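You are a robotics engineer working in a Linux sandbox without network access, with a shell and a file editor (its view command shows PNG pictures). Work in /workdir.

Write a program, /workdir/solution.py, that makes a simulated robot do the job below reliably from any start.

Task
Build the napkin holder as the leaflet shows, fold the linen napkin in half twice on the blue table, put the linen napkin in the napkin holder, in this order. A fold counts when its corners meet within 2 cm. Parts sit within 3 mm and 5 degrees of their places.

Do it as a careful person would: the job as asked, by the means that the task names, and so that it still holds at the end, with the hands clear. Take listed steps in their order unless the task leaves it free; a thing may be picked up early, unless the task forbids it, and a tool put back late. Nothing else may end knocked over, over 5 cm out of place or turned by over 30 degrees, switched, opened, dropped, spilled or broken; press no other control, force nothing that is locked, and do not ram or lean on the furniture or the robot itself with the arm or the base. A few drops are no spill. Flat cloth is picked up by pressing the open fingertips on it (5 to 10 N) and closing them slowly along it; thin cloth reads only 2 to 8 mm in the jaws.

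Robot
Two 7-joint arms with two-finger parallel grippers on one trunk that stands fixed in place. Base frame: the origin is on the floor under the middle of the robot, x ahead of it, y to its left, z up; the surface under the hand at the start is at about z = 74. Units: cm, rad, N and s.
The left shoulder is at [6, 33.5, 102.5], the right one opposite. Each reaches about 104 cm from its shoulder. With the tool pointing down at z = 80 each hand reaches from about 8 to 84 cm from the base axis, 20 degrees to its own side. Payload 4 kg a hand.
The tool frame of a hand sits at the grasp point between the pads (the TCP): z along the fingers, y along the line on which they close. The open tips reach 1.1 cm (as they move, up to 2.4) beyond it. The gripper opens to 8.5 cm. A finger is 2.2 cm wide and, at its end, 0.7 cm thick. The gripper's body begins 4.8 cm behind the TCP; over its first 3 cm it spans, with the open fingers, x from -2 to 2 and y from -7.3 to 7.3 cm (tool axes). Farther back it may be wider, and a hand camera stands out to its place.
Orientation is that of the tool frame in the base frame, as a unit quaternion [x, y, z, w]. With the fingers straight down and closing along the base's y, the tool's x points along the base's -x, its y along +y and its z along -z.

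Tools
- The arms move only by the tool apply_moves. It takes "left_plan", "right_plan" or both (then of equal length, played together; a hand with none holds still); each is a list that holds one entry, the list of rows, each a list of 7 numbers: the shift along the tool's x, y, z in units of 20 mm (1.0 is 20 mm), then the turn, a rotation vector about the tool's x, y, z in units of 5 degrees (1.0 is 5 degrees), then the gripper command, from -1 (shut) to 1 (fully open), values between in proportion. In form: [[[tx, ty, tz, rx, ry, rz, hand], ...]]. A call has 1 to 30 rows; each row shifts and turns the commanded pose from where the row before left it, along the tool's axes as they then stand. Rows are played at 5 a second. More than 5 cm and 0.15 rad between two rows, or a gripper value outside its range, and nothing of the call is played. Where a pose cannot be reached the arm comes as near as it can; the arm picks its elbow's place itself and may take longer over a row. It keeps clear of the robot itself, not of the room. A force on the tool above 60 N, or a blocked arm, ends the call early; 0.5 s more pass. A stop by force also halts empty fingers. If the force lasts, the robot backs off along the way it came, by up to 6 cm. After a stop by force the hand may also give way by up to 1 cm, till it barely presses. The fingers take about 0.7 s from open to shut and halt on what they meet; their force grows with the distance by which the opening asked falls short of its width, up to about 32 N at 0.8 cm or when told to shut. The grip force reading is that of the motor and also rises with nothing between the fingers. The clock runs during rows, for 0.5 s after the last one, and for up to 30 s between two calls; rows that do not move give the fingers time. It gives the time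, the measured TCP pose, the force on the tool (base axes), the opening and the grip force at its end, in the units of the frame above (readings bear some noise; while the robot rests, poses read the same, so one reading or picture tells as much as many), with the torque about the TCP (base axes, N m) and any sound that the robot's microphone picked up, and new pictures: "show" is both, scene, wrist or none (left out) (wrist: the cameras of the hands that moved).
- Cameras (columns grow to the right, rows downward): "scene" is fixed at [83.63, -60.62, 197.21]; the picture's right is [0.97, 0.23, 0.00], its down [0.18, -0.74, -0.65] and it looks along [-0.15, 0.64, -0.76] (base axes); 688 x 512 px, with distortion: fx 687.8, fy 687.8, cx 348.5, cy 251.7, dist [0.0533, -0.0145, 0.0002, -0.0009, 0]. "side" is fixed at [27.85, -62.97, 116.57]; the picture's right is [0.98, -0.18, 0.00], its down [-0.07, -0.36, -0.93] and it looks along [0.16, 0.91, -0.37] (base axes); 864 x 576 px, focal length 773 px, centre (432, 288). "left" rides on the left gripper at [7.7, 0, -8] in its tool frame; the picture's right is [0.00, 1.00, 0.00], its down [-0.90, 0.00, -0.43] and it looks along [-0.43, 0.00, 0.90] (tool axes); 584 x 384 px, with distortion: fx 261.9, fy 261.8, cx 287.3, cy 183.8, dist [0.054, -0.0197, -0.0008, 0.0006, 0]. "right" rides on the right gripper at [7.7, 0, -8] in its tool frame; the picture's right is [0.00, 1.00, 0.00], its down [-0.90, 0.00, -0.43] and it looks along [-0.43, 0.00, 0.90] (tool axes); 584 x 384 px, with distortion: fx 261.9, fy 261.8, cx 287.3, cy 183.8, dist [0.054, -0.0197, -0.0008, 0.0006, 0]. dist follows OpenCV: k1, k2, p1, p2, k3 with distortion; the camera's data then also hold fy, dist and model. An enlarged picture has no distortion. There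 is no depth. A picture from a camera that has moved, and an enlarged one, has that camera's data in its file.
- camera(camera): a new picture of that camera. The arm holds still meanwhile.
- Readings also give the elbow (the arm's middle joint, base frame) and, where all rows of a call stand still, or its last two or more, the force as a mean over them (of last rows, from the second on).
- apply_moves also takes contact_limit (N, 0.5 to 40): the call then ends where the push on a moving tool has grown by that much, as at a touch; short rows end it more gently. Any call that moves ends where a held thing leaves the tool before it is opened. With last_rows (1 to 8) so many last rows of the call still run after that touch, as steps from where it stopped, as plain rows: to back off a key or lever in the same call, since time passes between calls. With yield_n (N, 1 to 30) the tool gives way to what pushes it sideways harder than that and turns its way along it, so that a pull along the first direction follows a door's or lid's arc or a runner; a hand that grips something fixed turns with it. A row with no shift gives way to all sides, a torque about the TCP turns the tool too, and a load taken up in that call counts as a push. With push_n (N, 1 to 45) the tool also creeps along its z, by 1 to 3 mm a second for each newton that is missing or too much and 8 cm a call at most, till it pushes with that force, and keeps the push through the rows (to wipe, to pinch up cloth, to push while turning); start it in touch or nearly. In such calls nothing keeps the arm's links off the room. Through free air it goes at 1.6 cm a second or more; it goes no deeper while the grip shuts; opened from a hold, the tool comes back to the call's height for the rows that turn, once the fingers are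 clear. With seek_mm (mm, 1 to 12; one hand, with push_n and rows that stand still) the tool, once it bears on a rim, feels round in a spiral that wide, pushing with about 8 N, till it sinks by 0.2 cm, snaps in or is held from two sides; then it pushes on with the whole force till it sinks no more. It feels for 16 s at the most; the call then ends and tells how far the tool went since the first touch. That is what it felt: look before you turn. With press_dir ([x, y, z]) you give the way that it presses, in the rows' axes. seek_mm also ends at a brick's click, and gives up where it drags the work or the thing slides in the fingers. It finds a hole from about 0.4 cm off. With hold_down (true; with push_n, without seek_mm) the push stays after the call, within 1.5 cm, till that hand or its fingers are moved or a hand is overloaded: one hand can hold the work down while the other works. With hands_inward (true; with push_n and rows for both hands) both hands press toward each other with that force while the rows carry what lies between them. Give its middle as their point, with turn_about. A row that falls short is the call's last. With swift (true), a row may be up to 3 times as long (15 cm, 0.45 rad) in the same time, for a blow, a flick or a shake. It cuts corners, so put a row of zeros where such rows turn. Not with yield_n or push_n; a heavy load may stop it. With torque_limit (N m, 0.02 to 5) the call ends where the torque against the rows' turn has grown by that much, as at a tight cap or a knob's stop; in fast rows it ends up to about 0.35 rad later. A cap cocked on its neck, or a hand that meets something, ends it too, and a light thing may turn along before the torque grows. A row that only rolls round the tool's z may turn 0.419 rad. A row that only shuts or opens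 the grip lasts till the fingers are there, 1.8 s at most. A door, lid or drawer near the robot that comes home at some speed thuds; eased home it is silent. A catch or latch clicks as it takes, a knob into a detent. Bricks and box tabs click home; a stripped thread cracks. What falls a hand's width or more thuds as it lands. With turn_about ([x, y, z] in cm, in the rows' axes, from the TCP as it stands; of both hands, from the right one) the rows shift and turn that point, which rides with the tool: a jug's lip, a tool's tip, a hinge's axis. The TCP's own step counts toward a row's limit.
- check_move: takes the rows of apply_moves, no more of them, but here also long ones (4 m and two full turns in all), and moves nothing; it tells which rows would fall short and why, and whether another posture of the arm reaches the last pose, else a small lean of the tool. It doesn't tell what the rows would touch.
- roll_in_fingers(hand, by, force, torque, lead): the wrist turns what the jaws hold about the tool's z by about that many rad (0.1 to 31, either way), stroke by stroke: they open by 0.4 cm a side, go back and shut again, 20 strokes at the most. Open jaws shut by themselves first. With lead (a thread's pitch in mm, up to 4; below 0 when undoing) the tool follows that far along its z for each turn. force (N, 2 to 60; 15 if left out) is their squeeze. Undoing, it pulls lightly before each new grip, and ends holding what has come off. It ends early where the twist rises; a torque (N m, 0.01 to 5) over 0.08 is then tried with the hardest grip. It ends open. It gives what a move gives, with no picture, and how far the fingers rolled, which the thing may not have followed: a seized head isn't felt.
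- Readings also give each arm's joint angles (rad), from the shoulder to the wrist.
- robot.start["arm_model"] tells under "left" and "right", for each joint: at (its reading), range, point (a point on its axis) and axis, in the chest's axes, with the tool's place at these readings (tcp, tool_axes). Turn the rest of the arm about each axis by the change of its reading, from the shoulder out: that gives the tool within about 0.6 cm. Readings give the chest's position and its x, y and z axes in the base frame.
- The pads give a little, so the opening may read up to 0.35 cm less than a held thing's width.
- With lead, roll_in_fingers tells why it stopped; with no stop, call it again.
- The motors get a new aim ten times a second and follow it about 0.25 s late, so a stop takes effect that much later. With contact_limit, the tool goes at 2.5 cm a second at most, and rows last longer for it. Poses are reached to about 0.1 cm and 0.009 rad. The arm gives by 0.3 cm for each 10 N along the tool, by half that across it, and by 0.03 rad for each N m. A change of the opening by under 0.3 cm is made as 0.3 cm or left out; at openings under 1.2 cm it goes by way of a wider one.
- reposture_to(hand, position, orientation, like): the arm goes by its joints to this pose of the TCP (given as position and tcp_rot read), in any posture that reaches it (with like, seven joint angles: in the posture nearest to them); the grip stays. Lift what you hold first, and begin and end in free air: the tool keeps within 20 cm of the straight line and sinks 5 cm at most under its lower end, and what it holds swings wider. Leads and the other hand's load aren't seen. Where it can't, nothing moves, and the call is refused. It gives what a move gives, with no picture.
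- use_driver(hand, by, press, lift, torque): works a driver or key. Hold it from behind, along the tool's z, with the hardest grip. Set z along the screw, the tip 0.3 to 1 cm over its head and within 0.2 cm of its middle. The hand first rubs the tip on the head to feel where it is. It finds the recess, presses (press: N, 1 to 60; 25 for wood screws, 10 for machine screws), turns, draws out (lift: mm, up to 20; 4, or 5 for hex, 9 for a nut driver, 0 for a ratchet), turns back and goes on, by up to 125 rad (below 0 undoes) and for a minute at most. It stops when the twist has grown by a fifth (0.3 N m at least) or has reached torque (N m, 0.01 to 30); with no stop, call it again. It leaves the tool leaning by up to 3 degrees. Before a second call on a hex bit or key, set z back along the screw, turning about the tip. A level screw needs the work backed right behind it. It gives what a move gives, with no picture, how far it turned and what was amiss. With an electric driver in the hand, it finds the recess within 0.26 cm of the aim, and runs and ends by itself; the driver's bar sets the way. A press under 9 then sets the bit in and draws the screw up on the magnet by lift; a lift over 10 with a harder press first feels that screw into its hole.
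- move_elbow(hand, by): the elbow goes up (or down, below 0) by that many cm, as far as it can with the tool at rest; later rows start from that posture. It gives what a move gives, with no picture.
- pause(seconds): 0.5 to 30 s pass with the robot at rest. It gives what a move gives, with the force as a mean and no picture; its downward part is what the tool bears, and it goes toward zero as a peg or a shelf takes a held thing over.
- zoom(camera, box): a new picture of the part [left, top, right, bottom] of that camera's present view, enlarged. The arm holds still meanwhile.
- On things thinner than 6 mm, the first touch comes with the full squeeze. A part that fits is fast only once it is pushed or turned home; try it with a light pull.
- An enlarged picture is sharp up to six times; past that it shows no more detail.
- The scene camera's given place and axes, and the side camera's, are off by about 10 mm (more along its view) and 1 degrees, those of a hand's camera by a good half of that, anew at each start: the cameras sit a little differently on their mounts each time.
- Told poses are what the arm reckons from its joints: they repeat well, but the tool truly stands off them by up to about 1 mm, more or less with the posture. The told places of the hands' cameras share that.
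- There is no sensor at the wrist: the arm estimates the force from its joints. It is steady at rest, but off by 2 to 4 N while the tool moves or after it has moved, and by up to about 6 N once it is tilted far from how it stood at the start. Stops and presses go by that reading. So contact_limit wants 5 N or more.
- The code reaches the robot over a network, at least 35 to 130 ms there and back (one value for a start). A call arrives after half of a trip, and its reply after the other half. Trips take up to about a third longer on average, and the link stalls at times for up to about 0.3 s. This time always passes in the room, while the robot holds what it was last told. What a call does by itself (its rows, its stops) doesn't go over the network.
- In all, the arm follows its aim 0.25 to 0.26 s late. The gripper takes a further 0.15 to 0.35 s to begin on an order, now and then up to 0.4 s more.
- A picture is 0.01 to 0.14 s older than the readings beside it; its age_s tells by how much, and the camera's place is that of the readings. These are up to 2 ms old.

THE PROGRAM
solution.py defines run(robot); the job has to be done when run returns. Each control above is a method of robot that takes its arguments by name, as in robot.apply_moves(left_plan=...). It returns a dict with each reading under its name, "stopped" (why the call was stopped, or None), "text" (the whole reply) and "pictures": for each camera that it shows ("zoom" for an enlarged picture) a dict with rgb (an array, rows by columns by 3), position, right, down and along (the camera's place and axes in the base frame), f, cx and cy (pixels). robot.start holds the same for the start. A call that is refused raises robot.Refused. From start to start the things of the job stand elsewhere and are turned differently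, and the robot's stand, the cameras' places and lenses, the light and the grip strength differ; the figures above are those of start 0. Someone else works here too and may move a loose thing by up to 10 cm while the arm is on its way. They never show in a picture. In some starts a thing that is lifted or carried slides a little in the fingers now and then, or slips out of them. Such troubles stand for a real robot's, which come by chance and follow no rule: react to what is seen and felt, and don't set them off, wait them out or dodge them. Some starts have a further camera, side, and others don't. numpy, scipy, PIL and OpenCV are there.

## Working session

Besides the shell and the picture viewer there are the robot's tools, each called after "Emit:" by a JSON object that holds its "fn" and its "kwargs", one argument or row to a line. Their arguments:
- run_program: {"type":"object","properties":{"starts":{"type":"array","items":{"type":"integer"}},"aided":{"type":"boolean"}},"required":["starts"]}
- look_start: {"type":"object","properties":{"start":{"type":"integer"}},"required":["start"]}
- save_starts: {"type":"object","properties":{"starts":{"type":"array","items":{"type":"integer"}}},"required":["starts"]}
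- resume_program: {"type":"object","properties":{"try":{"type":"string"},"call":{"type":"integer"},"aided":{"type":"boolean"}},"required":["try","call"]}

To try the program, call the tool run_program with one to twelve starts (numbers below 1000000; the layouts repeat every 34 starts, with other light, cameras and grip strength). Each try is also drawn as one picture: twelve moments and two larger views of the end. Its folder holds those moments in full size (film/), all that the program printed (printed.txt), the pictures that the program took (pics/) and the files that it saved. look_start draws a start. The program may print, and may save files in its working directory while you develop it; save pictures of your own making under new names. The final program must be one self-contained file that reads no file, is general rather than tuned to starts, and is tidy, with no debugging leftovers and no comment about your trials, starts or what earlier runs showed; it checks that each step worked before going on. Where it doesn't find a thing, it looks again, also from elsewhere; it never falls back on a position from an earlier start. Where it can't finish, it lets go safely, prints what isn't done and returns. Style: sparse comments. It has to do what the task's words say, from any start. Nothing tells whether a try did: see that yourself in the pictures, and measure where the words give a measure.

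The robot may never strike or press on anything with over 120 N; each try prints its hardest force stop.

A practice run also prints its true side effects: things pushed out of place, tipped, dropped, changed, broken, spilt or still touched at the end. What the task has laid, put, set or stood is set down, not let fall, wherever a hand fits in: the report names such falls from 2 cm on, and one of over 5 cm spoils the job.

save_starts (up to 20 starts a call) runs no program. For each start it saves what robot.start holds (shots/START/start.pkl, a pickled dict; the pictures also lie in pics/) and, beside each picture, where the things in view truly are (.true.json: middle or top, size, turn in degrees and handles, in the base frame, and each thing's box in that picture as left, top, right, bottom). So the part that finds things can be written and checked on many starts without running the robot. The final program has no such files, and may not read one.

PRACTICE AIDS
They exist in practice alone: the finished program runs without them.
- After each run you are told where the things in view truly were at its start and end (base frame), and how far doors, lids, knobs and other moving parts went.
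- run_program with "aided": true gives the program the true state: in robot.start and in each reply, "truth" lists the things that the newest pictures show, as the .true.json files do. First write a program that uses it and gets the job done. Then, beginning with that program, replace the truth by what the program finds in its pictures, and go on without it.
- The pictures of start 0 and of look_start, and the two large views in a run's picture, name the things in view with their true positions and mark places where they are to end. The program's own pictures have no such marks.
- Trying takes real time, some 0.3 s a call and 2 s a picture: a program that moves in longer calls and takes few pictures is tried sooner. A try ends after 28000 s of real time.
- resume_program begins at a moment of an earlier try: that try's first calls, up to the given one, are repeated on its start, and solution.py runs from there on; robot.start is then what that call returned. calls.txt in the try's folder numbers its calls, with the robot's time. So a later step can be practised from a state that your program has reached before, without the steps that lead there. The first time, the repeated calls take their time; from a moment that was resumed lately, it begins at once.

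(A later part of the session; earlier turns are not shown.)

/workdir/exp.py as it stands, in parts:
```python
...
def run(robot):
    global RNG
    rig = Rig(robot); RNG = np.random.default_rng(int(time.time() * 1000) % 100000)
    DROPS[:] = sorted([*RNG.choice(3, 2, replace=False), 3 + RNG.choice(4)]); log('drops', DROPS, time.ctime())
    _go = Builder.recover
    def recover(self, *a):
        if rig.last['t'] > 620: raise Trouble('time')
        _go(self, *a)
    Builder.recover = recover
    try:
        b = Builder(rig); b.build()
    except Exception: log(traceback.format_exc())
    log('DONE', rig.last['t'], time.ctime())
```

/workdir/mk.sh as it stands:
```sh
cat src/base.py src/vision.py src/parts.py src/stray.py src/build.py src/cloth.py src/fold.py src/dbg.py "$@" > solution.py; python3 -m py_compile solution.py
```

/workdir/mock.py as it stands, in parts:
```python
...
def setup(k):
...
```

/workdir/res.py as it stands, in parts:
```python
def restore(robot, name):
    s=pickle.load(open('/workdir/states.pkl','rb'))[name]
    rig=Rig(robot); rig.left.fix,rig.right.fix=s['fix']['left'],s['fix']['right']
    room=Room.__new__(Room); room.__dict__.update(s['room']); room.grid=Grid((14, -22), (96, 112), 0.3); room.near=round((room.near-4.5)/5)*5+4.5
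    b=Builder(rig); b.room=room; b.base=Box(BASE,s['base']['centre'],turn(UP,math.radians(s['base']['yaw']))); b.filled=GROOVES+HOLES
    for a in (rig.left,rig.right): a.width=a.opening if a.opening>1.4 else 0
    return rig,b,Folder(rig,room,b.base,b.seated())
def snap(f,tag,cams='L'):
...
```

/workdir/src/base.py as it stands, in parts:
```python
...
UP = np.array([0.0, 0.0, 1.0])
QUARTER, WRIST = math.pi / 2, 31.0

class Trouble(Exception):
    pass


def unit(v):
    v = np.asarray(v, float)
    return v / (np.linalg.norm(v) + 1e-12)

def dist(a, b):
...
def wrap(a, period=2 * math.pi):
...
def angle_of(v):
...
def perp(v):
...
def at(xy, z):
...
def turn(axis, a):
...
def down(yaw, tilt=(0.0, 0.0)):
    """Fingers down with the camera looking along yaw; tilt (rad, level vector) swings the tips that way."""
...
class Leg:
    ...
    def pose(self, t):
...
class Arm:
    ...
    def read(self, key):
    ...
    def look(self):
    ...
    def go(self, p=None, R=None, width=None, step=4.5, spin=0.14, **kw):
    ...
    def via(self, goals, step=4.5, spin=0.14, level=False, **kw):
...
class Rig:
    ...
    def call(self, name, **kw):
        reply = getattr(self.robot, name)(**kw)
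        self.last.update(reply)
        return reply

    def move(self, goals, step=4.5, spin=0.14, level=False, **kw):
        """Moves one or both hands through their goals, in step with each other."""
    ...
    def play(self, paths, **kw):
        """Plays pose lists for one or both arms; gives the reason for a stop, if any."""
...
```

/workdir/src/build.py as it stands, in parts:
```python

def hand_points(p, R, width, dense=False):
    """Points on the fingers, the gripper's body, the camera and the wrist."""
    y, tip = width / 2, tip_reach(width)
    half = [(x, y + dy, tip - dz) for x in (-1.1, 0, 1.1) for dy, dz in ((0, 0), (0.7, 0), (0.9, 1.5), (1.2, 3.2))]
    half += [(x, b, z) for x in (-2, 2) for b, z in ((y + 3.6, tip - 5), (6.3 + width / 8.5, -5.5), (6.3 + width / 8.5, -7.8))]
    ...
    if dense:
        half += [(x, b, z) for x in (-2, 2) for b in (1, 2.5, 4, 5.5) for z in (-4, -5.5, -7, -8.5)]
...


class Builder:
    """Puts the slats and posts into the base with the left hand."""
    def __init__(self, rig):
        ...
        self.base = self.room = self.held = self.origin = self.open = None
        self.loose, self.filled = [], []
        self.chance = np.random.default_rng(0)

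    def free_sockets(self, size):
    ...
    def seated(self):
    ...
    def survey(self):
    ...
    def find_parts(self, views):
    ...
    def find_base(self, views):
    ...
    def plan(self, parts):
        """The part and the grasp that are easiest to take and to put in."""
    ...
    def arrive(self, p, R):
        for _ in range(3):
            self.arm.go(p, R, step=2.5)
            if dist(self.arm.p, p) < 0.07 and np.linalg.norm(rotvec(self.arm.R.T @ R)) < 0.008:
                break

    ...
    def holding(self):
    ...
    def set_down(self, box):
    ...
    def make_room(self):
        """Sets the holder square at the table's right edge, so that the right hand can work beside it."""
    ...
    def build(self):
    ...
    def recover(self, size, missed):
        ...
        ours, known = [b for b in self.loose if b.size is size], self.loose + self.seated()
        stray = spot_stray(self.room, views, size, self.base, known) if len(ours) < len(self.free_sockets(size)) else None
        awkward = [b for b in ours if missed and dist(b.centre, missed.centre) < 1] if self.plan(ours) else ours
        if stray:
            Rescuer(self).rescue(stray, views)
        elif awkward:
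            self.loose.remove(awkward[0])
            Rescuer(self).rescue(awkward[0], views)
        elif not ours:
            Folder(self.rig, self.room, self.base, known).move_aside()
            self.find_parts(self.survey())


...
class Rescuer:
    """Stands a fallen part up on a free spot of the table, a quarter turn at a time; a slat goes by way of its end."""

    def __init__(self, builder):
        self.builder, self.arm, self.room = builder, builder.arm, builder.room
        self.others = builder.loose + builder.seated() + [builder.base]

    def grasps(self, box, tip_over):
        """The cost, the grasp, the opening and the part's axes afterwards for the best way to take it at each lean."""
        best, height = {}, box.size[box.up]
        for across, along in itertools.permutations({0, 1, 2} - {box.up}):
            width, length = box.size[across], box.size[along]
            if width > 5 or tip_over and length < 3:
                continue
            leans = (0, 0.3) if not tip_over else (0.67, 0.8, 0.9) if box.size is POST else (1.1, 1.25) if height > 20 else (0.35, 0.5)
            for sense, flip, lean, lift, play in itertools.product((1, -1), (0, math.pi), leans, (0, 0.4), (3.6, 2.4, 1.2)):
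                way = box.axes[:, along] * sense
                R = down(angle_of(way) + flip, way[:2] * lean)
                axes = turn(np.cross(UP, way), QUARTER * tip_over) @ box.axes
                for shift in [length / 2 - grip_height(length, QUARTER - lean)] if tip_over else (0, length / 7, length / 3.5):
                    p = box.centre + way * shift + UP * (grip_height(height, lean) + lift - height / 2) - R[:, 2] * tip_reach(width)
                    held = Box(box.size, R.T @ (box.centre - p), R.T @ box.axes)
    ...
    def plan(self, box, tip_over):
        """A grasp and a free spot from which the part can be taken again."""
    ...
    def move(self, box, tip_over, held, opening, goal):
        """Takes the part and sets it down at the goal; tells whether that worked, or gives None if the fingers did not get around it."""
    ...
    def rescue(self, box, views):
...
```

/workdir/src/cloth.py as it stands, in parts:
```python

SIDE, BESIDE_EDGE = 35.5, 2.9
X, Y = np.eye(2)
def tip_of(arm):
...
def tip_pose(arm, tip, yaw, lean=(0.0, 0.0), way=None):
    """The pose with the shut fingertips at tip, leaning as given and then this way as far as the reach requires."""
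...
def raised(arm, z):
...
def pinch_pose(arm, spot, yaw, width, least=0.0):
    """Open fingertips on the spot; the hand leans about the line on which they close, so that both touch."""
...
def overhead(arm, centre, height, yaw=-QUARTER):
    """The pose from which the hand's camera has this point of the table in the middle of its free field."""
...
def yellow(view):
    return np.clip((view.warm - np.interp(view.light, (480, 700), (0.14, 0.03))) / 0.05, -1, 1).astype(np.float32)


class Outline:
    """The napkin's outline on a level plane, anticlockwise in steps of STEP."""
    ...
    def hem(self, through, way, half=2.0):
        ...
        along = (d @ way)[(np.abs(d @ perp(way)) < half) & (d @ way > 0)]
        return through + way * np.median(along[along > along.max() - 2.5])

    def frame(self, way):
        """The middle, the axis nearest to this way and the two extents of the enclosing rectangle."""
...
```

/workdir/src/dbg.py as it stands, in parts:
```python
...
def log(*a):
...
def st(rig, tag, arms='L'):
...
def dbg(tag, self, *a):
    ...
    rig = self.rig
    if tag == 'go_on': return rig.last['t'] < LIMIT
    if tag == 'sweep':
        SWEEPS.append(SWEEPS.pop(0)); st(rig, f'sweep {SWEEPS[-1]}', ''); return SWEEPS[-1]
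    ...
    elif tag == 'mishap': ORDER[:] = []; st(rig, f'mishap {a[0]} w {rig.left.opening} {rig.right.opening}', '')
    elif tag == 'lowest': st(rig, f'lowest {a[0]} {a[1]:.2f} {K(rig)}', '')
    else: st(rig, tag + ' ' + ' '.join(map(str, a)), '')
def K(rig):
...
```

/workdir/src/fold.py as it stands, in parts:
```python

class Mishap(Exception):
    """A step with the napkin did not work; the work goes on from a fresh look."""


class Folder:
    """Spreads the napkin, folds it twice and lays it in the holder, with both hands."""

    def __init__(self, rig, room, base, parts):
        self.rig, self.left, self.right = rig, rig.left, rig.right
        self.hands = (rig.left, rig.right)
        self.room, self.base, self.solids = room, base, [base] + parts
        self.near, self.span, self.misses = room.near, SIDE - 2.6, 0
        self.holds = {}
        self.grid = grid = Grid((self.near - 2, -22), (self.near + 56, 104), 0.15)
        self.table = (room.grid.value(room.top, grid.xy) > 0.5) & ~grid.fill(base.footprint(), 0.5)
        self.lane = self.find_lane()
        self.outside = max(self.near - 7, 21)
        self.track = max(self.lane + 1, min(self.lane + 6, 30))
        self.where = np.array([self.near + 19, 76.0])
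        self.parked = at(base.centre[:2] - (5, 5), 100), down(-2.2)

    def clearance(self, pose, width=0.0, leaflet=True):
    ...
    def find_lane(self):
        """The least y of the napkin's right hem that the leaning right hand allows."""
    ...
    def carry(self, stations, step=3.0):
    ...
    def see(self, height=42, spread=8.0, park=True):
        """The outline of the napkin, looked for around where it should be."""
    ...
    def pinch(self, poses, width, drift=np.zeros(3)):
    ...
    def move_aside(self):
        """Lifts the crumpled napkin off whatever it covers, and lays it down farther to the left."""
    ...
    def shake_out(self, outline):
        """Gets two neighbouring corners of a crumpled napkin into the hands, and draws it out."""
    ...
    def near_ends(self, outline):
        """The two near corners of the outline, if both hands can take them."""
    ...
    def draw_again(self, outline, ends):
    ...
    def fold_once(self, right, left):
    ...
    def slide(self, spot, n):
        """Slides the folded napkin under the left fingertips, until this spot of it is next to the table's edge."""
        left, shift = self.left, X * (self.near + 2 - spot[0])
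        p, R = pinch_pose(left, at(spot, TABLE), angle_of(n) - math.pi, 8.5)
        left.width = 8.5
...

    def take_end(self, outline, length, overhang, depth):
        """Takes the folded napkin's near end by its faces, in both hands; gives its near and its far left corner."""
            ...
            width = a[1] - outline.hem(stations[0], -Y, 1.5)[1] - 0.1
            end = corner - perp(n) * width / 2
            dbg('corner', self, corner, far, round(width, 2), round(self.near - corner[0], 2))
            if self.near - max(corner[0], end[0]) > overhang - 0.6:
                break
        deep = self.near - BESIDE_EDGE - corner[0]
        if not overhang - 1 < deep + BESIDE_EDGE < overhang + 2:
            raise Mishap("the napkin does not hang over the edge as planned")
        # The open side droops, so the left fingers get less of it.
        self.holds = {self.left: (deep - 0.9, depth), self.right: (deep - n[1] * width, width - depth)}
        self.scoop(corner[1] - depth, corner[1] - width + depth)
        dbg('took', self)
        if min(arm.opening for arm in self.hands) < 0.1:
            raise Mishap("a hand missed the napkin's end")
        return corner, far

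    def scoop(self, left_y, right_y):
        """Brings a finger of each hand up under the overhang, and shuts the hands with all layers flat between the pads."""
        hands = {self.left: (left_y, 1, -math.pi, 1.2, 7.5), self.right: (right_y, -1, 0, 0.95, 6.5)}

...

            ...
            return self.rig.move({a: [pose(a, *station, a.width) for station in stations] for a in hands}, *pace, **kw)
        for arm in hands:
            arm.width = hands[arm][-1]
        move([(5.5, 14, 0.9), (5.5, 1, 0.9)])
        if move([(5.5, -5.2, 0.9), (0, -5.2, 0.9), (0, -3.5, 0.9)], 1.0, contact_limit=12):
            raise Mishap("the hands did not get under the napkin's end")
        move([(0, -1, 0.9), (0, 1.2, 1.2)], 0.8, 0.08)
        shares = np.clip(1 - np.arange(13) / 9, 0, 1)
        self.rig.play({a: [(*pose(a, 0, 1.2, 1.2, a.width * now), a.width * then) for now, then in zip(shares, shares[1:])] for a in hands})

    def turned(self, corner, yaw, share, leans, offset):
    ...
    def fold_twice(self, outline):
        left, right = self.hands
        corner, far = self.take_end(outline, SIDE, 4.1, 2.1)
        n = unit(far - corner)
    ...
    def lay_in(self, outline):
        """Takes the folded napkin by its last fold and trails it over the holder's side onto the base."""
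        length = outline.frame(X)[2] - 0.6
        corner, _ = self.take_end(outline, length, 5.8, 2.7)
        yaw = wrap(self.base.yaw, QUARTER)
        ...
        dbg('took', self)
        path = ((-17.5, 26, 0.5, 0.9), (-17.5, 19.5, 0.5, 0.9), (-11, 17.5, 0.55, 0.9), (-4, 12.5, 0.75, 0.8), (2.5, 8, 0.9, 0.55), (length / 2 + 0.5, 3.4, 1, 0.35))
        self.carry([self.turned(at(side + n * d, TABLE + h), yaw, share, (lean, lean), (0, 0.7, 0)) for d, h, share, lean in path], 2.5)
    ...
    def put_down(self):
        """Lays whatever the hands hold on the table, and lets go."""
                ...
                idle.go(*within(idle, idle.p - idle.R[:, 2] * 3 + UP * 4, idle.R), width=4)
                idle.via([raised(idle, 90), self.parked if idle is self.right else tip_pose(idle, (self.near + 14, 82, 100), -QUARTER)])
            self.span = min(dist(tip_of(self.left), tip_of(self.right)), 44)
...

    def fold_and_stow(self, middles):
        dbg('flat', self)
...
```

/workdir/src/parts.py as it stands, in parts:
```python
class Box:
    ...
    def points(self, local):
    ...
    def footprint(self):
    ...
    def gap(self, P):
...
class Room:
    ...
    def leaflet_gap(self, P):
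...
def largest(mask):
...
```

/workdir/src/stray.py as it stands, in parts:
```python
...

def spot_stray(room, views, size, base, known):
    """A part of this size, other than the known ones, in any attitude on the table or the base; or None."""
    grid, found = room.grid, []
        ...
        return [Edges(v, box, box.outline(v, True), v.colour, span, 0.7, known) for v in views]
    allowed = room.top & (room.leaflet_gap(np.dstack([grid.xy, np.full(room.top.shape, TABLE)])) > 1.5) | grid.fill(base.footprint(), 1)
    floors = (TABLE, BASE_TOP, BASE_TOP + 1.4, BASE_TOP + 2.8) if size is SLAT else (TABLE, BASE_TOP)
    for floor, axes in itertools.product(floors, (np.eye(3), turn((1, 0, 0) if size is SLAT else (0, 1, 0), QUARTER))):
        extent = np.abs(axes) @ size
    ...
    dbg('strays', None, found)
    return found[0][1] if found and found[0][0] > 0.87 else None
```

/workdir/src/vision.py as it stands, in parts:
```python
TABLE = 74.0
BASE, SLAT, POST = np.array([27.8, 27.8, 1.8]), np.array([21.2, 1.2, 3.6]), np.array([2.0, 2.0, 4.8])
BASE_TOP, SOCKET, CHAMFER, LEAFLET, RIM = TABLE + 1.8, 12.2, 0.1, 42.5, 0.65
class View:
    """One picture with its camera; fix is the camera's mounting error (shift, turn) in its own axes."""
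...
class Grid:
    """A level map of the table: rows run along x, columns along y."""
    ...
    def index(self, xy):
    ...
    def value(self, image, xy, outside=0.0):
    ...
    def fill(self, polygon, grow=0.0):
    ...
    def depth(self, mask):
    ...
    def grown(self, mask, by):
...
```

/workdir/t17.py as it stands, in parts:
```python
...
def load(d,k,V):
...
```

```bash
cd /workdir; cp -r src src_bak_060; python3 - <<'E'
import re
def sub(f,a,b,n=1):
    s=open(f).read(); assert s.count(a)==n,(f,a,s.count(a)); open(f,'w').write(s.replace(a,b))
sub('src/base.py','''class Trouble(Exception):
    pass
''','''class Trouble(Exception):
    """The job cannot be finished."""


class Mishap(Trouble):
    """A step did not work; the work goes on from a fresh look."""
''')
sub('src/base.py','''        reply = getattr(self.robot, name)(**kw)
''','''        try:
            reply = getattr(self.robot, name)(**kw)
        except self.robot.Refused as refusal:
            raise Mishap(f"a call was refused: {refusal}") from refusal
''')
# stray search
sub('src/stray.py','''def spot_stray(room, views, size, base, known):
    """A part of this size, other than the known ones, in any attitude on the table or the base; or None."""''','''def spot_stray(room, views, size, base, known, shoulder):
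    """The score and the place of the likeliest part other than the known ones, in any attitude on the table or the base."""''')
sub('src/stray.py','''    allowed = room.top & (room.leaflet_gap(np.dstack([grid.xy, np.full(room.top.shape, TABLE)])) > 1.5) | grid.fill(base.footprint(), 1)
''','''    allowed = room.top & (room.leaflet_gap(np.dstack([grid.xy, np.full(room.top.shape, TABLE)])) > 1.5) | grid.fill(base.footprint(), 1)
    allowed &= (np.linalg.norm(grid.xy - shoulder[:2], axis=2) < 75) & (grid.xy[..., 0] < room.foot[0] + 3)
''')
sub('src/stray.py','''    return found[0][1] if found and found[0][0] > 0.87 else None''','''    return found[0][:2] if found else (0, None)''')
sub('src/build.py','''        stray = spot_stray(self.room, views, size, self.base, known) if len(ours) < len(self.free_sockets(size)) else None
        awkward = [b for b in ours if missed and dist(b.centre, missed.centre) < 1] if self.plan(ours) else ours
        if stray:
            Rescuer(self).rescue(stray, views)
        elif awkward:
            self.loose.remove(awkward[0])
            Rescuer(self).rescue(awkward[0], views)
        elif not ours:
            Folder(self.rig, self.room, self.base, known).move_aside()
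            self.find_parts(self.survey())
''','''        lacking = len(ours) < len(self.free_sockets(size))
        score, stray = spot_stray(self.room, views, size, self.base, known, self.arm.shoulder) if lacking else (0, None)
        awkward = [b for b in ours if missed and dist(b.centre, missed.centre) < 1] if self.plan(ours) else ours
        # A doubtful sighting is tried only when a look under the napkin has brought nothing.
        if score > (0.72 if self.uncovered and not ours else 0.96):
            self.uncovered = False
            Rescuer(self).rescue(stray, views)
        elif awkward:
            self.loose.remove(awkward[0])
            Rescuer(self).rescue(awkward[0], views)
        elif not ours:
            self.uncovered = True
            Folder(self).move_aside()
            self.find_parts(self.survey())
''')
sub('src/build.py','''        self.loose, self.filled = [], []
''','''        self.loose, self.filled, self.uncovered = [], [], False
''')
sub('src/cloth.py','''    return np.clip((view.warm - np.interp(view.light, (480, 700), (0.14, 0.03))) / 0.05, -1, 1).astype(np.float32)
''','''    """From -1 to 1: the napkin against the blue top."""
    warm = (view.warm - np.interp(view.light, (480, 700), (0.14, 0.03))) / 0.05
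    return np.clip(np.minimum(warm, (view.tint - 10) / 5), -1, 1).astype(np.float32)


def lemon(view):
    """From -1 to 1: the napkin against wood, which is redder."""
    hue = view.colour ** 2 @ [-1, 3, -2] / (view.light + 12)
    return np.clip((hue - np.interp(view.light, (600, 720), (0.28, 0.14))) / 0.05, -1, 1).astype(np.float32)
''')
sub('src/cloth.py','''        return through + way * np.median''','''        if not len(along):
            raise Mishap("the napkin does not lie where it should")
        return through + way * np.median''')
F='src/fold.py'
sub(F,'''class Mishap(Exception):
    """A step with the napkin did not work; the work goes on from a fresh look."""


''','')
sub(F,'''    def __init__(self, rig, room, base, parts):
        self.rig, self.left, self.right = rig, rig.left, rig.right
        self.hands = (rig.left, rig.right)
        self.room, self.base, self.solids = room, base, [base] + parts
        self.near, self.span, self.misses = room.near, SIDE - 2.6, 0
        self.holds = {}
        self.grid = grid = Grid((self.near - 2, -22), (self.near + 56, 104), 0.15)
        self.table = (room.grid.value(room.top, grid.xy) > 0.5) & ~grid.fill(base.footprint(), 0.5)
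        self.lane = self.find_lane()
        self.outside = max(self.near - 7, 21)
        self.track = max(self.lane + 1, min(self.lane + 6, 30))
        self.where = np.array([self.near + 19, 76.0])
        self.parked = at(base.centre[:2] - (5, 5), 100), down(-2.2)
''','''    def __init__(self, builder):
        self.builder, self.rig, self.room = builder, builder.rig, builder.room
        self.left, self.right = self.hands = self.rig.left, self.rig.right
        self.near, self.span, self.misses, self.holds = self.room.near, SIDE - 2.6, 0, {}
        self.grid = Grid((self.near - 2, -22), (self.near + 56, 104), 0.15)
        self.outside = max(self.near - 7, 21)
        self.where = np.array([self.near + 19, 76.0])
        self.lay_out()

    def lay_out(self):
        """Shares out the table around the holder, as it now stands."""
        builder, room, grid = self.builder, self.room, self.grid
        self.base, self.solids = builder.base, [builder.base] + builder.seated() + builder.loose
        self.table = (room.grid.value(room.top, grid.xy) > 0.5) & ~grid.fill(self.base.footprint(), 0.5)
        self.lane = self.find_lane()
        self.track = max(self.lane + 1, min(self.lane + 6, 30))
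        self.parked = at(self.base.centre[:2] - (5, 5), 100), down(-2.2)
''')
sub(F,'''        left, shift = self.left, X * (self.near + 2 - spot[0])
        p, R = pinch_pose(left, at(spot, TABLE), angle_of(n) - math.pi, 8.5)''','''        left, shift = self.left, X * (self.near + 2 - spot[0])
        p, R = pinch_pose(left, at(spot + np.maximum(shift, 0), TABLE), angle_of(n) - math.pi, 8.5)''')
sub(F,'''    def take_end(self, outline, length, overhang, depth):''','''    def take_end(self, outline, length, overhang, depth, droop):''')
sub(F,'''        for _ in range(3):
            self.slide(end''','''        for _ in range(6):
            self.slide(end''')
sub(F,'''            end = corner - perp(n) * width / 2
            dbg('corner', self, corner, far, round(width, 2), round(self.near - corner[0], 2))
            if self.near - max(corner[0], end[0]) > overhang - 0.6:
                break
        deep = self.near - BESIDE_EDGE - corner[0]
        if not overhang - 1 < deep + BESIDE_EDGE < overhang + 2:
            raise Mishap("the napkin does not hang over the edge as planned")
        # The open side droops, so the left fingers get less of it.
        self.holds = {self.left: (deep - 0.9, depth), self.right: (deep - n[1] * width, width - depth)}
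        self.scoop(corner[1] - depth, corner[1] - width + depth)
        dbg('took', self)
        if min(arm.opening for arm in self.hands) < 0.1:
            raise Mishap("a hand missed the napkin's end")
        return corner, far
''','''            end = corner - perp(n) * width / 2
            end[0] = max(end[0], corner[0])
            dbg('corner', self, corner, far, round(width, 2), round(self.near - corner[0], 2))
            if end[0] < self.near - overhang + 0.6 and corner[0] > self.near - overhang - 2:
                deep = self.near - BESIDE_EDGE - corner[0]
                # The open side droops, so the left fingers get less of it.
                self.holds = {self.left: (deep - droop, depth), self.right: (deep - n[1] * width, width - depth)}
                if self.scoop(corner[1] - depth, corner[1] - width + depth):
                    return corner, far
                overhang += 0.5
        raise Mishap("the napkin's end could not be taken")
''')
sub(F,'''        """Brings a finger of each hand up under the overhang, and shuts the hands with all layers flat between the pads."""''','''        """Brings a finger of each hand up under the overhang and shuts the hands; backs out again if one stays empty."""''')
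sub(F,'''        for arm in hands:
            arm.width = hands[arm][-1]
        move([(5.5, 14, 0.9), (5.5, 1, 0.9)])
        if move([(5.5, -5.2, 0.9), (0, -5.2, 0.9), (0, -3.5, 0.9)], 1.0, contact_limit=12):
            raise Mishap("the hands did not get under the napkin's end")
        move([(0, -1, 0.9), (0, 1.2, 1.2)], 0.8, 0.08)
        shares = np.clip(1 - np.arange(13) / 9, 0, 1)
        self.rig.play({a: [(*pose(a, 0, 1.2, 1.2, a.width * now), a.width * then) for now, then in zip(shares, shares[1:])] for a in hands})
''','''
        def jaws(shares):
            self.rig.play({a: [(*pose(a, 0, 1.2, 1.2, hands[a][-1] * now), hands[a][-1] * then) for now, then in zip(shares, shares[1:])] for a in hands})
        for arm in hands:
            arm.width = hands[arm][-1]
        way = [(5.5, 14, 0.9), (5.5, 1, 0.9), (5.5, -5.2, 0.9), (0, -5.2, 0.9), (0, -3.5, 0.9), (0, -1, 0.9), (0, 1.2, 1.2)]
        move(way[:2])
        if move(way[2:5], 1.0, contact_limit=12):
            raise Mishap("the hands did not get under the napkin's end")
        move(way[5:], 0.8, 0.08)
        jaws(np.clip(1 - np.arange(13) / 9, 0, 1))
        dbg('took', self)
        if min(arm.opening for arm in hands) > 0.1:
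            return True
        jaws(np.clip(np.arange(13) / 9, 0, 1))
        move(way[-2:0:-1], 1.0, 0.08)
        move(way[:1])
        return False
''')
sub(F,"self.take_end(outline, SIDE, 4.1, 2.1)","self.take_end(outline, SIDE, 4.1, 2.1, 0.9)")
sub(F,"self.take_end(outline, length, 5.8, 2.7)","self.take_end(outline, length, 5.8, 2.7, -0.3)")
sub(F,"(length / 2 + 0.5, 3.4, 1, 0.35)","(length / 2 - 0.1, 3.4, 1, 0.35)")
s=open(F).read(); i=s.index('    def fold_and_stow')
s=s[:i]+'''    def look_in_holder(self):
        """Finds the holder again; gives the outline of the napkin if some of it lies there."""
        left, right, grid = self.left, self.right, self.grid
        right.width = 8.5
        if left.p[1] < self.base.centre[1] + 36:
            left.via([raised(left, 90), tip_pose(left, (self.near + 14, self.base.centre[1] + 45, 100), -QUARTER)])
        right.via([raised(right, 90), overhead(right, self.base.centre[:2], 38, -2.2)])
        view = right.look()
        self.builder.find_base([view])
        self.lay_out()
        layer, seen = grid.seen(view, lemon(view), BASE_TOP + 0.4)
        cloth = grid.grown(grid.grown((layer > 0) & seen, -0.45), 0.45) & grid.fill(self.base.footprint(), 3)
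        if np.sum(cloth & grid.fill(self.base.footprint(), -2.5)) * grid.cell ** 2 < 25:
            return None
        return Outline(grid, largest(cloth), seen)

    def fetch(self, outline):
        """Takes the napkin off the holder and back to the table."""
        left, skew = self.left, wrap(self.base.yaw, QUARTER)
        spots = self.base.points([(x, y, 1.2) for x in np.arange(-8, 8.1) for y in np.arange(-8, 8.1)])
        depths = np.minimum(self.grid.value(self.grid.depth(self.grid.fill(outline.points)), spots), 4.5)
        poses = [(depth, pinch_pose(left, spot, skew - QUARTER, 5)) for depth, spot in zip(depths, spots) if depth > 1]
        options = [(depth + min(gap, 3), pose) for depth, pose in poses
                   if (gap := min(part.gap(hand_points(*pose, 5, dense=True)).min() for part in self.solids[1:])) > 0.5]
        if options:
            self.right.go((26, -34, 108), down(-2.5))
            self.pinch({left: sorted(options, key=lambda o: -o[0])[3 * self.misses % len(options)][1]}, 5)
            self.carry([{left: tip_pose(left, at(tip_of(left), 106), -QUARTER)}], 2)
            self.put_down()

    def fold_and_stow(self, middles):
        dbg('flat', self)
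        self.fold_once(*middles)
        outline = self.see(40, 0)
        _, _, length, width = outline.frame(X)
        if not SIDE - 0.6 < length < SIDE + 1.5 or not SIDE / 2 - 0.3 < width < SIDE / 2 + 1.3:
            raise Mishap("the first fold is not even")
        self.fold_twice(outline)
        outline = self.see(34, 0)
        _, _, length, width = outline.frame(X)
        if not SIDE / 2 - 0.8 < length < SIDE / 2 + 1.4 or width > SIDE / 2 + 1.8:
            raise Mishap("the second fold is not even")
        self.look_in_holder()
        self.right.go(*self.parked)
        self.lay_in(outline)
        outline = self.look_in_holder()
        dbg('stowed', self, outline)
        if not outline or outline.area < 0.2 * SIDE ** 2 or max(outline.frame(X)[2:]) > SIDE / 2 + 2.3:
            raise Mishap("the napkin does not lie folded in the holder")
        if np.abs((outline.points - self.base.centre[:2]) @ self.base.axes[:2, :2]).max() > SOCKET + 0.6:
            raise Mishap("the napkin lies over the holder's side")

    def work(self):
        areas, upset = [], False
        while self.rig.last["t"] < PATIENCE:
            try:
                stray = upset and self.look_in_holder()
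                if stray:
                    self.fetch(stray)
                outline = self.see()
                area = outline.area / SIDE ** 2
                ends = self.near_ends(outline) if area > 0.42 else None
                middles = ends and area > 0.87 and self.middles(outline, ends)
                if middles:
                    areas = []
                    return self.fold_and_stow(middles)
                stuck = areas and area < areas[-1] + 0.03 and (area < 0.87 or len(areas) > 3)
                dbg('round', self, int(bool(ends and not stuck)))
                if ends and not stuck:
                    self.draw_again(outline, ends)
                    areas.append(area)
                else:
                    self.shake_out(outline)
                    areas = []
                self.misses, upset = 0, False
            except Mishap as mishap:
                print("Starting over:", mishap)
                dbg('mishap', self, mishap)
                self.misses, upset = self.misses + 1, True
                self.put_down()
        raise Trouble("the napkin did not come to lie evenly folded in the holder")


def run(robot):
    rig = Rig(robot)
    builder, folder = Builder(rig), None
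    try:
        builder.build()
        builder.make_room()
        folder = Folder(builder)
        folder.work()
        print("The holder is built, and the napkin lies in it, folded twice.")
    except Trouble as trouble:
        print(f"Stopped, because {trouble}. Not done:", *["building the holder,"] * (len(builder.filled) < 7), "folding the napkin and putting it in.")
        if builder.holding():
            builder.set_down(builder.origin)
        elif folder:
            folder.put_down()
    rig.move({arm: [raised(arm, 100)] for arm in (rig.left, rig.right)})
'''
open(F,'w').write(s)
sub('src/cloth.py','SIDE, BESIDE_EDGE = 35.5, 2.9','SIDE, BESIDE_EDGE, PATIENCE = 35.5, 2.9, 2600')
sub('src/dbg.py',"    if tag == 'go_on': return rig.last['t'] < LIMIT\n","")
sub('src/dbg.py',"    elif tag == 'lowest':","""    elif tag == 'stowed':
        o = a[0]; st(rig, 'stowed ' + (f"area {o.area / SIDE ** 2:.3f} size {o.frame(X)[2]:.2f} {o.frame(X)[3]:.2f} off {o.frame(X)[0] - self.base.centre[:2]} out {np.abs((o.points - self.base.centre[:2]) @ self.base.axes[:2, :2]).max():.1f}" if o else 'none') + f' {K(rig)}', '')
    elif tag == 'lowest':""")
E
cp exp.py exp_drop.py; sed -i 's/b = Builder(rig); b.build()/b = Builder(rig); b.build()/' exp_drop.py
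sed -i 's/return rig,b,Folder(rig,room,b.base,b.seated())/return rig,b,Folder(b)/' res.py
cat > exp_full.py <<'E'

_run = run
def run(robot):
    global PATIENCE
    PATIENCE = 900
    log(time.ctime())
    try: _run(robot)
    except Exception: log(traceback.format_exc())
    log('DONE', time.ctime())
_lay = Folder.lay_out
def lay_out(self):
    _lay(self); log('lane', self.lane, self.near, self.base.centre, round(wrap(self.base.yaw, QUARTER), 2), time.ctime())
Folder.lay_out = lay_out
E
sh mk.sh exp_full.py; python3 undef.py; cat mock.py | head -60; cat t10.py
```

```text
undefined {'SWEEPS'}
self.? set()
unused []
import sys,pickle,os
os.makedirs('/tmp/mock',exist_ok=True); src=open('solution.py').read(); rooms=pickle.load(open('rooms.pkl','rb')); os.chdir('/tmp/mock')
exec(src)
VERBOSE=False
class Fake:
    def __init__(s):
        s.start={'t':0,'text':'','stopped':None}
        for n,p in (('left',[41,45,109]),('right',[37,0,107])):
            s.start.update({n+'_position':p,n+'_tcp_rot':Rot.from_matrix(down(-2)).as_quat(),n+'_ft_force':[0,0,0],n+'_gripper_width':8.5,n+'_grip_force':0,n+'_joint angles':[0]*7})
        s.s=dict(s.start); s.least=0.3
    def apply_moves(s,**kw):
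        for n in ('left','right'):
            if n+'_plan' in kw:
                rows=kw[n+'_plan'][0]; assert 1<=len(rows)<=30
                p=np.array(s.s[n+'_position'],float); R=Rot.from_quat(s.s[n+'_tcp_rot']).as_matrix()
                for r in rows:
                    r=np.array(r); assert np.linalg.norm(r[:3])*2<=5.001 and np.linalg.norm(r[3:6])*math.radians(5)<=0.1501,r
                    p=p+R@r[:3]*2; R=R@Rot.from_rotvec(r[3:6]*math.radians(5)).as_matrix()
                s.s.update({n+'_position':p,n+'_tcp_rot':Rot.from_matrix(R).as_quat(),n+'_gripper_width':max((r[6]+1)*4.25,s.least)})
                a=Arm(None,n); s.s[n+'_joint angles']=[0]*6+[(a.unwound(p,R)-a.plane(p,R)+math.pi)*a.roll_sign]
        s.s['t']+=len(rows)*0.2+0.6
        if 'right_position' in s.s:
            g=apart(*[(np.array(s.s[n+'_position'],float),Rot.from_quat(s.s[n+'_tcp_rot']).as_matrix()) for n in ('left','right')])
            if g<1 and VERBOSE: print('apart',round(g,1),[x.name+':'+str(x.lineno) for x in traceback.extract_stack()[-7:-4]])
        return dict(s.s)
    def pause(s,seconds): return dict(s.s)
def setup(k):
    d,(rd,T)=list(rooms.items())[k]
    room=Room.__new__(Room); room.__dict__.update(rd); room.grid=Grid((14, -22), (96, 112), 0.3); room.near=round((room.near-4.5)/5)*5+4.5
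    rig=Rig(Fake()); b=Builder(rig); b.room=room; b.base=Box(BASE,T['centre'],turn(UP,math.radians(T['yaw']))); b.filled=GROOVES+HOLES
    return rig,b
def rect(f,c,l,w):
    return Outline(f.grid,f.grid.fill(np.array(c)+np.array([(-l,-w),(l,-w),(l,w),(-l,w)])/2),f.table|True)
Arm.look=lambda s:None
exec(open('mock.py').read())
for k in range(24):
    rig,b=setup(k); VERBOSE=k==0
    base=b.base; skew=wrap(base.yaw,QUARTER); base=base.shifted((0,0,-skew)); c=base.footprint(); sh=min(c[:,1].max()-17,c[:,1].min()-b.room.right-0.8); b.base=base.shifted((0,-max(sh,0),0))
    f=Folder(rig,b.room,b.base,b.seated()); worst={}
    play=rig.play
    def spy(paths,**kw):
        name=[x.name for x in traceback.extract_stack() if x.name in ('slide','scoop','fold_twice','lay_in','drop_flaps')]
        for a,ps in paths.items():
            for p,R,w in ps:
                key=name[0][:4]+(name[-1][:4] if len(name)>1 else '')+a.name[0] if name else 'x'; worst[key]=round(min(worst.get(key,99),f.clearance((p,R),w)),1)
        return play(paths,**kw)
    rig.play=spy; y=f.lane+2.5
    for a in f.hands: a.go(*tip_pose(a,(f.near+15,35 if a is f.left else 0,95),-2))
    f.see=lambda *a,**k: rect(f,(f.near+(L-(4.1 if L>20 else 5.8))/2+0.4,y+9),L-(4.1 if L>20 else 5.8),18.3)
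    L=35.5; f.fold_twice(rect(f,(f.near+19.5,y+9),36.2,18.3))
    L=17.75; f.lay_in(rect(f,(f.near+23,y+9),18.4,18.3))
    print(k,round(rig.last['t']),round(f.near,1),round(f.lane,1),b.base.centre[:2].round(1),{k:float(v) for k,v in worst.items() if v<1.5})
```

```bash
cd /workdir; sed -i 's/f=Folder(rig,b.room,b.base,b.seated())/f=Folder(b)/' t10.py; sed -i "/if tag == 'sweep':/,+1d" src/dbg.py; sh mk.sh exp_full.py; python3 undef.py; python3 t10.py 2>&1 | tail -26 | cut -c1-200
cat > t19.py <<'E'
exec(open('mock.py').read())
VERBOSE=True
d='/workdir/runs/058_start0'; V=pickle.load(open(d+'/views.pkl','rb')); v=V[10]; pic=dict(v['pic']); pic['rgb']=cv2.imread(d+'/v010.png')[...,::-1]; view=View(pic,v['fix'],v['opening'])
s=pickle.load(open('/workdir/states.pkl','rb'))['047_start0']
rig,b=setup(0); b.room.__dict__.update(s['room']); b.room.near=34.5; b.base=Box(BASE,s['base']['centre'],turn(UP,math.radians(s['base']['yaw']))); f=Folder(b)
Arm.look=lambda s:view
print(b.base.centre); o=f.look_in_holder(); print(b.base.centre,o.area/SIDE**2,o.frame(X),np.abs((o.points - f.base.centre[:2]) @ f.base.axes[:2, :2]).max())
t=time.time(); f.fetch(o); print(time.time()-t,rig.left.p,rig.right.p,rig.last['t'])
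print(open('log.txt').read())
E
python3 t19.py
```

```text
undefined set()
self.? set()
unused []
apart 1.0 ['via:165', 'move:197', 'spy:12']
apart 1.0 ['slide:1538', 'push:168', 'spy:12']
0 95 34.5 21.9 [56.6  5. ] {'lay_l': 1.2, 'lay_r': 1.4, 'lay_dropl': 0.5, 'lay_dropr': 0.6}
1 95 34.5 22.2 [53.2  5.3] {'lay_l': 1.2, 'lay_r': 1.4, 'lay_dropl': 0.5, 'lay_dropr': 0.6}
2 95 34.5 22.2 [53.   5.3] {'lay_l': 1.2, 'lay_r': 1.4, 'lay_dropl': 0.5, 'lay_dropr': 0.6}
3 94 29.5 22.2 [49.5  5.3] {'lay_l': 1.2, 'lay_r': 1.4, 'lay_dropl': 0.5, 'lay_dropr': 0.6}
4 94 29.5 22.2 [47.9  5.3] {'lay_l': 1.2, 'lay_r': 1.4, 'lay_dropl': 0.5, 'lay_dropr': 0.6}
5 95 34.5 20.0 [55.2  3.1] {'lay_l': 1.2, 'lay_r': 1.4, 'lay_dropl': 0.5, 'lay_dropr': 0.6}
6 95 34.5 22.2 [52.5  5.3] {'lay_l': 1.2, 'lay_r': 1.4, 'lay_dropl': 0.5, 'lay_dropr': 0.6}
7 94 24.5 27.0 [43.5 10.1] {'lay_l': 1.2, 'lay_r': 1.4, 'lay_dropl': 0.5, 'lay_dropr': 0.6}
8 95 34.5 22.2 [55.9  5.3] {'lay_l': 1.2, 'lay_r': 1.4, 'lay_dropl': 0.5, 'lay_dropr': 0.6}
9 95 34.5 20.0 [53.6  3.1] {'lay_l': 1.2, 'lay_r': 1.4, 'lay_dropl': 0.5, 'lay_dropr': 0.6}
10 95 29.5 24.7 [45.4  5.3] {'lay_l': 1.2, 'lay_r': 1.4, 'lay_dropl': 0.5, 'lay_dropr': 0.6}
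11 97 34.5 29.8 [51.3 10.4] {'foldr': 1.3, 'lay_l': 1.2, 'lay_r': 1.4, 'lay_dropl': 0.5, 'lay_dropr': 0.6}
12 95 34.5 21.9 [56.6  5. ] {'lay_l': 1.2, 'lay_r': 1.4, 'lay_dropl': 0.5, 'lay_dropr': 0.6}
13 95 34.5 22.2 [53.1  5.3] {'lay_l': 1.2, 'lay_r': 1.4, 'lay_dropl': 0.5, 'lay_dropr': 0.6}
14 95 34.5 22.2 [53.7  5.3] {'lay_l': 1.2, 'lay_r': 1.4, 'lay_dropl': 0.5, 'lay_dropr': 0.6}
15 94 29.5 22.2 [49.5  5.3] {'lay_l': 1.2, 'lay_r': 1.4, 'lay_dropl': 0.5, 'lay_dropr': 0.6}
16 94 29.5 22.2 [48.   5.3] {'lay_l': 1.2, 'lay_r': 1.4, 'lay_dropl': 0.5, 'lay_dropr': 0.6}
17 95 34.5 20.0 [54.4  3.1] {'lay_l': 1.2, 'lay_r': 1.4, 'lay_dropl': 0.5, 'lay_dropr': 0.6}
18 95 34.5 22.2 [53.8  5.3] {'lay_l': 1.2, 'lay_r': 1.4, 'lay_dropl': 0.5, 'lay_dropr': 0.6}
19 95 34.5 22.2 [52.5  5.3] {'lay_l': 1.2, 'lay_r': 1.4, 'lay_dropl': 0.5, 'lay_dropr': 0.6}
20 95 34.5 22.2 [55.6  5.3] {'lay_l': 1.2, 'lay_r': 1.4, 'lay_dropl': 0.5, 'lay_dropr': 0.6}
21 95 34.5 20.0 [53.6  3.1] {'lay_l': 1.2, 'lay_r': 1.4, 'lay_dropl': 0.5, 'lay_dropr': 0.6}
22 94 24.5 27.0 [43.7 10.1] {'lay_l': 1.2, 'lay_r': 1.4, 'lay_dropl': 0.5, 'lay_dropr': 0.6}
23 95 34.5 26.4 [54.8  9.5] {'lay_l': 1.2, 'lay_r': 1.4, 'lay_dropl': 0.5, 'lay_dropr': 0.6}
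[56.2  6.6 74.9]
[56.43  6.52 74.9 ] 0.2367322878841328 (array([57.25,  7.27]), array([ 0.97, -0.24]), np.float64(17.88202112636972), np.float64(17.70135612465469)) 10.264232258733001
apart -9.3 ['put_down:1649', 'via:165', 'move:197']
apart -9.3 ['fetch:1689', 'put_down:1651', 'move:197']
0.1678779125213623 [50.5  52.   95.44] [ 51.43   1.52 100.  ] 33.6
lane 25.090375900268555 34.5 [56.2  6.6 74.9] -0.12 Fri Dec 25 21:42:11 2026
[2s c1 v-1] base 0.89 at [56.43  6.52 74.9 ]
lane 25.078622817993164 34.5 [56.43  6.52 74.9 ] -0.13 Fri Dec 25 21:42:11 2026
[14s c6 v-1] pinched l [52.21  5.04 76.32] lean 0.00 F 0.0 w 0.3
```

```bash
cd /workdir; python3 - <<'E'
def sub(f,a,b,n=1):
    s=open(f).read(); assert s.count(a)==n,(f,a,s.count(a)); open(f,'w').write(s.replace(a,b))
F='src/fold.py'
sub(F,"self.right.go((26, -34, 108), down(-2.5))","self.right.go(*ASIDE)")
sub('src/build.py',"right.go((26, -34, 108), down(-2.5))","right.go(*ASIDE)")
sub(F,"self.parked if idle is self.right else","ASIDE if idle is self.right else")
sub('src/build.py',"\n\ndef hand_points","\n\nASIDE = np.array([26.0, -34.0, 108.0]), down(-2.5)\n\n\ndef hand_points")
E
sh mk.sh exp_full.py; python3 undef.py; python3 t19.py | head -5
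```

```text
undefined set()
self.? set()
unused []
[56.2  6.6 74.9]
[56.43  6.52 74.9 ] 0.2367322878841328 (array([57.25,  7.27]), array([ 0.97, -0.24]), np.float64(17.88202112636972), np.float64(17.70135612465469)) 10.264232258733001
0.20753812789916992 [50.5  52.   95.44] [ 26. -34. 108.] 31.8
lane 25.090375900268555 34.5 [56.2  6.6 74.9] -0.12 Fri Dec 25 21:42:34 2026
[2s c1 v-1] base 0.89 at [56.43  6.52 74.9 ]
```

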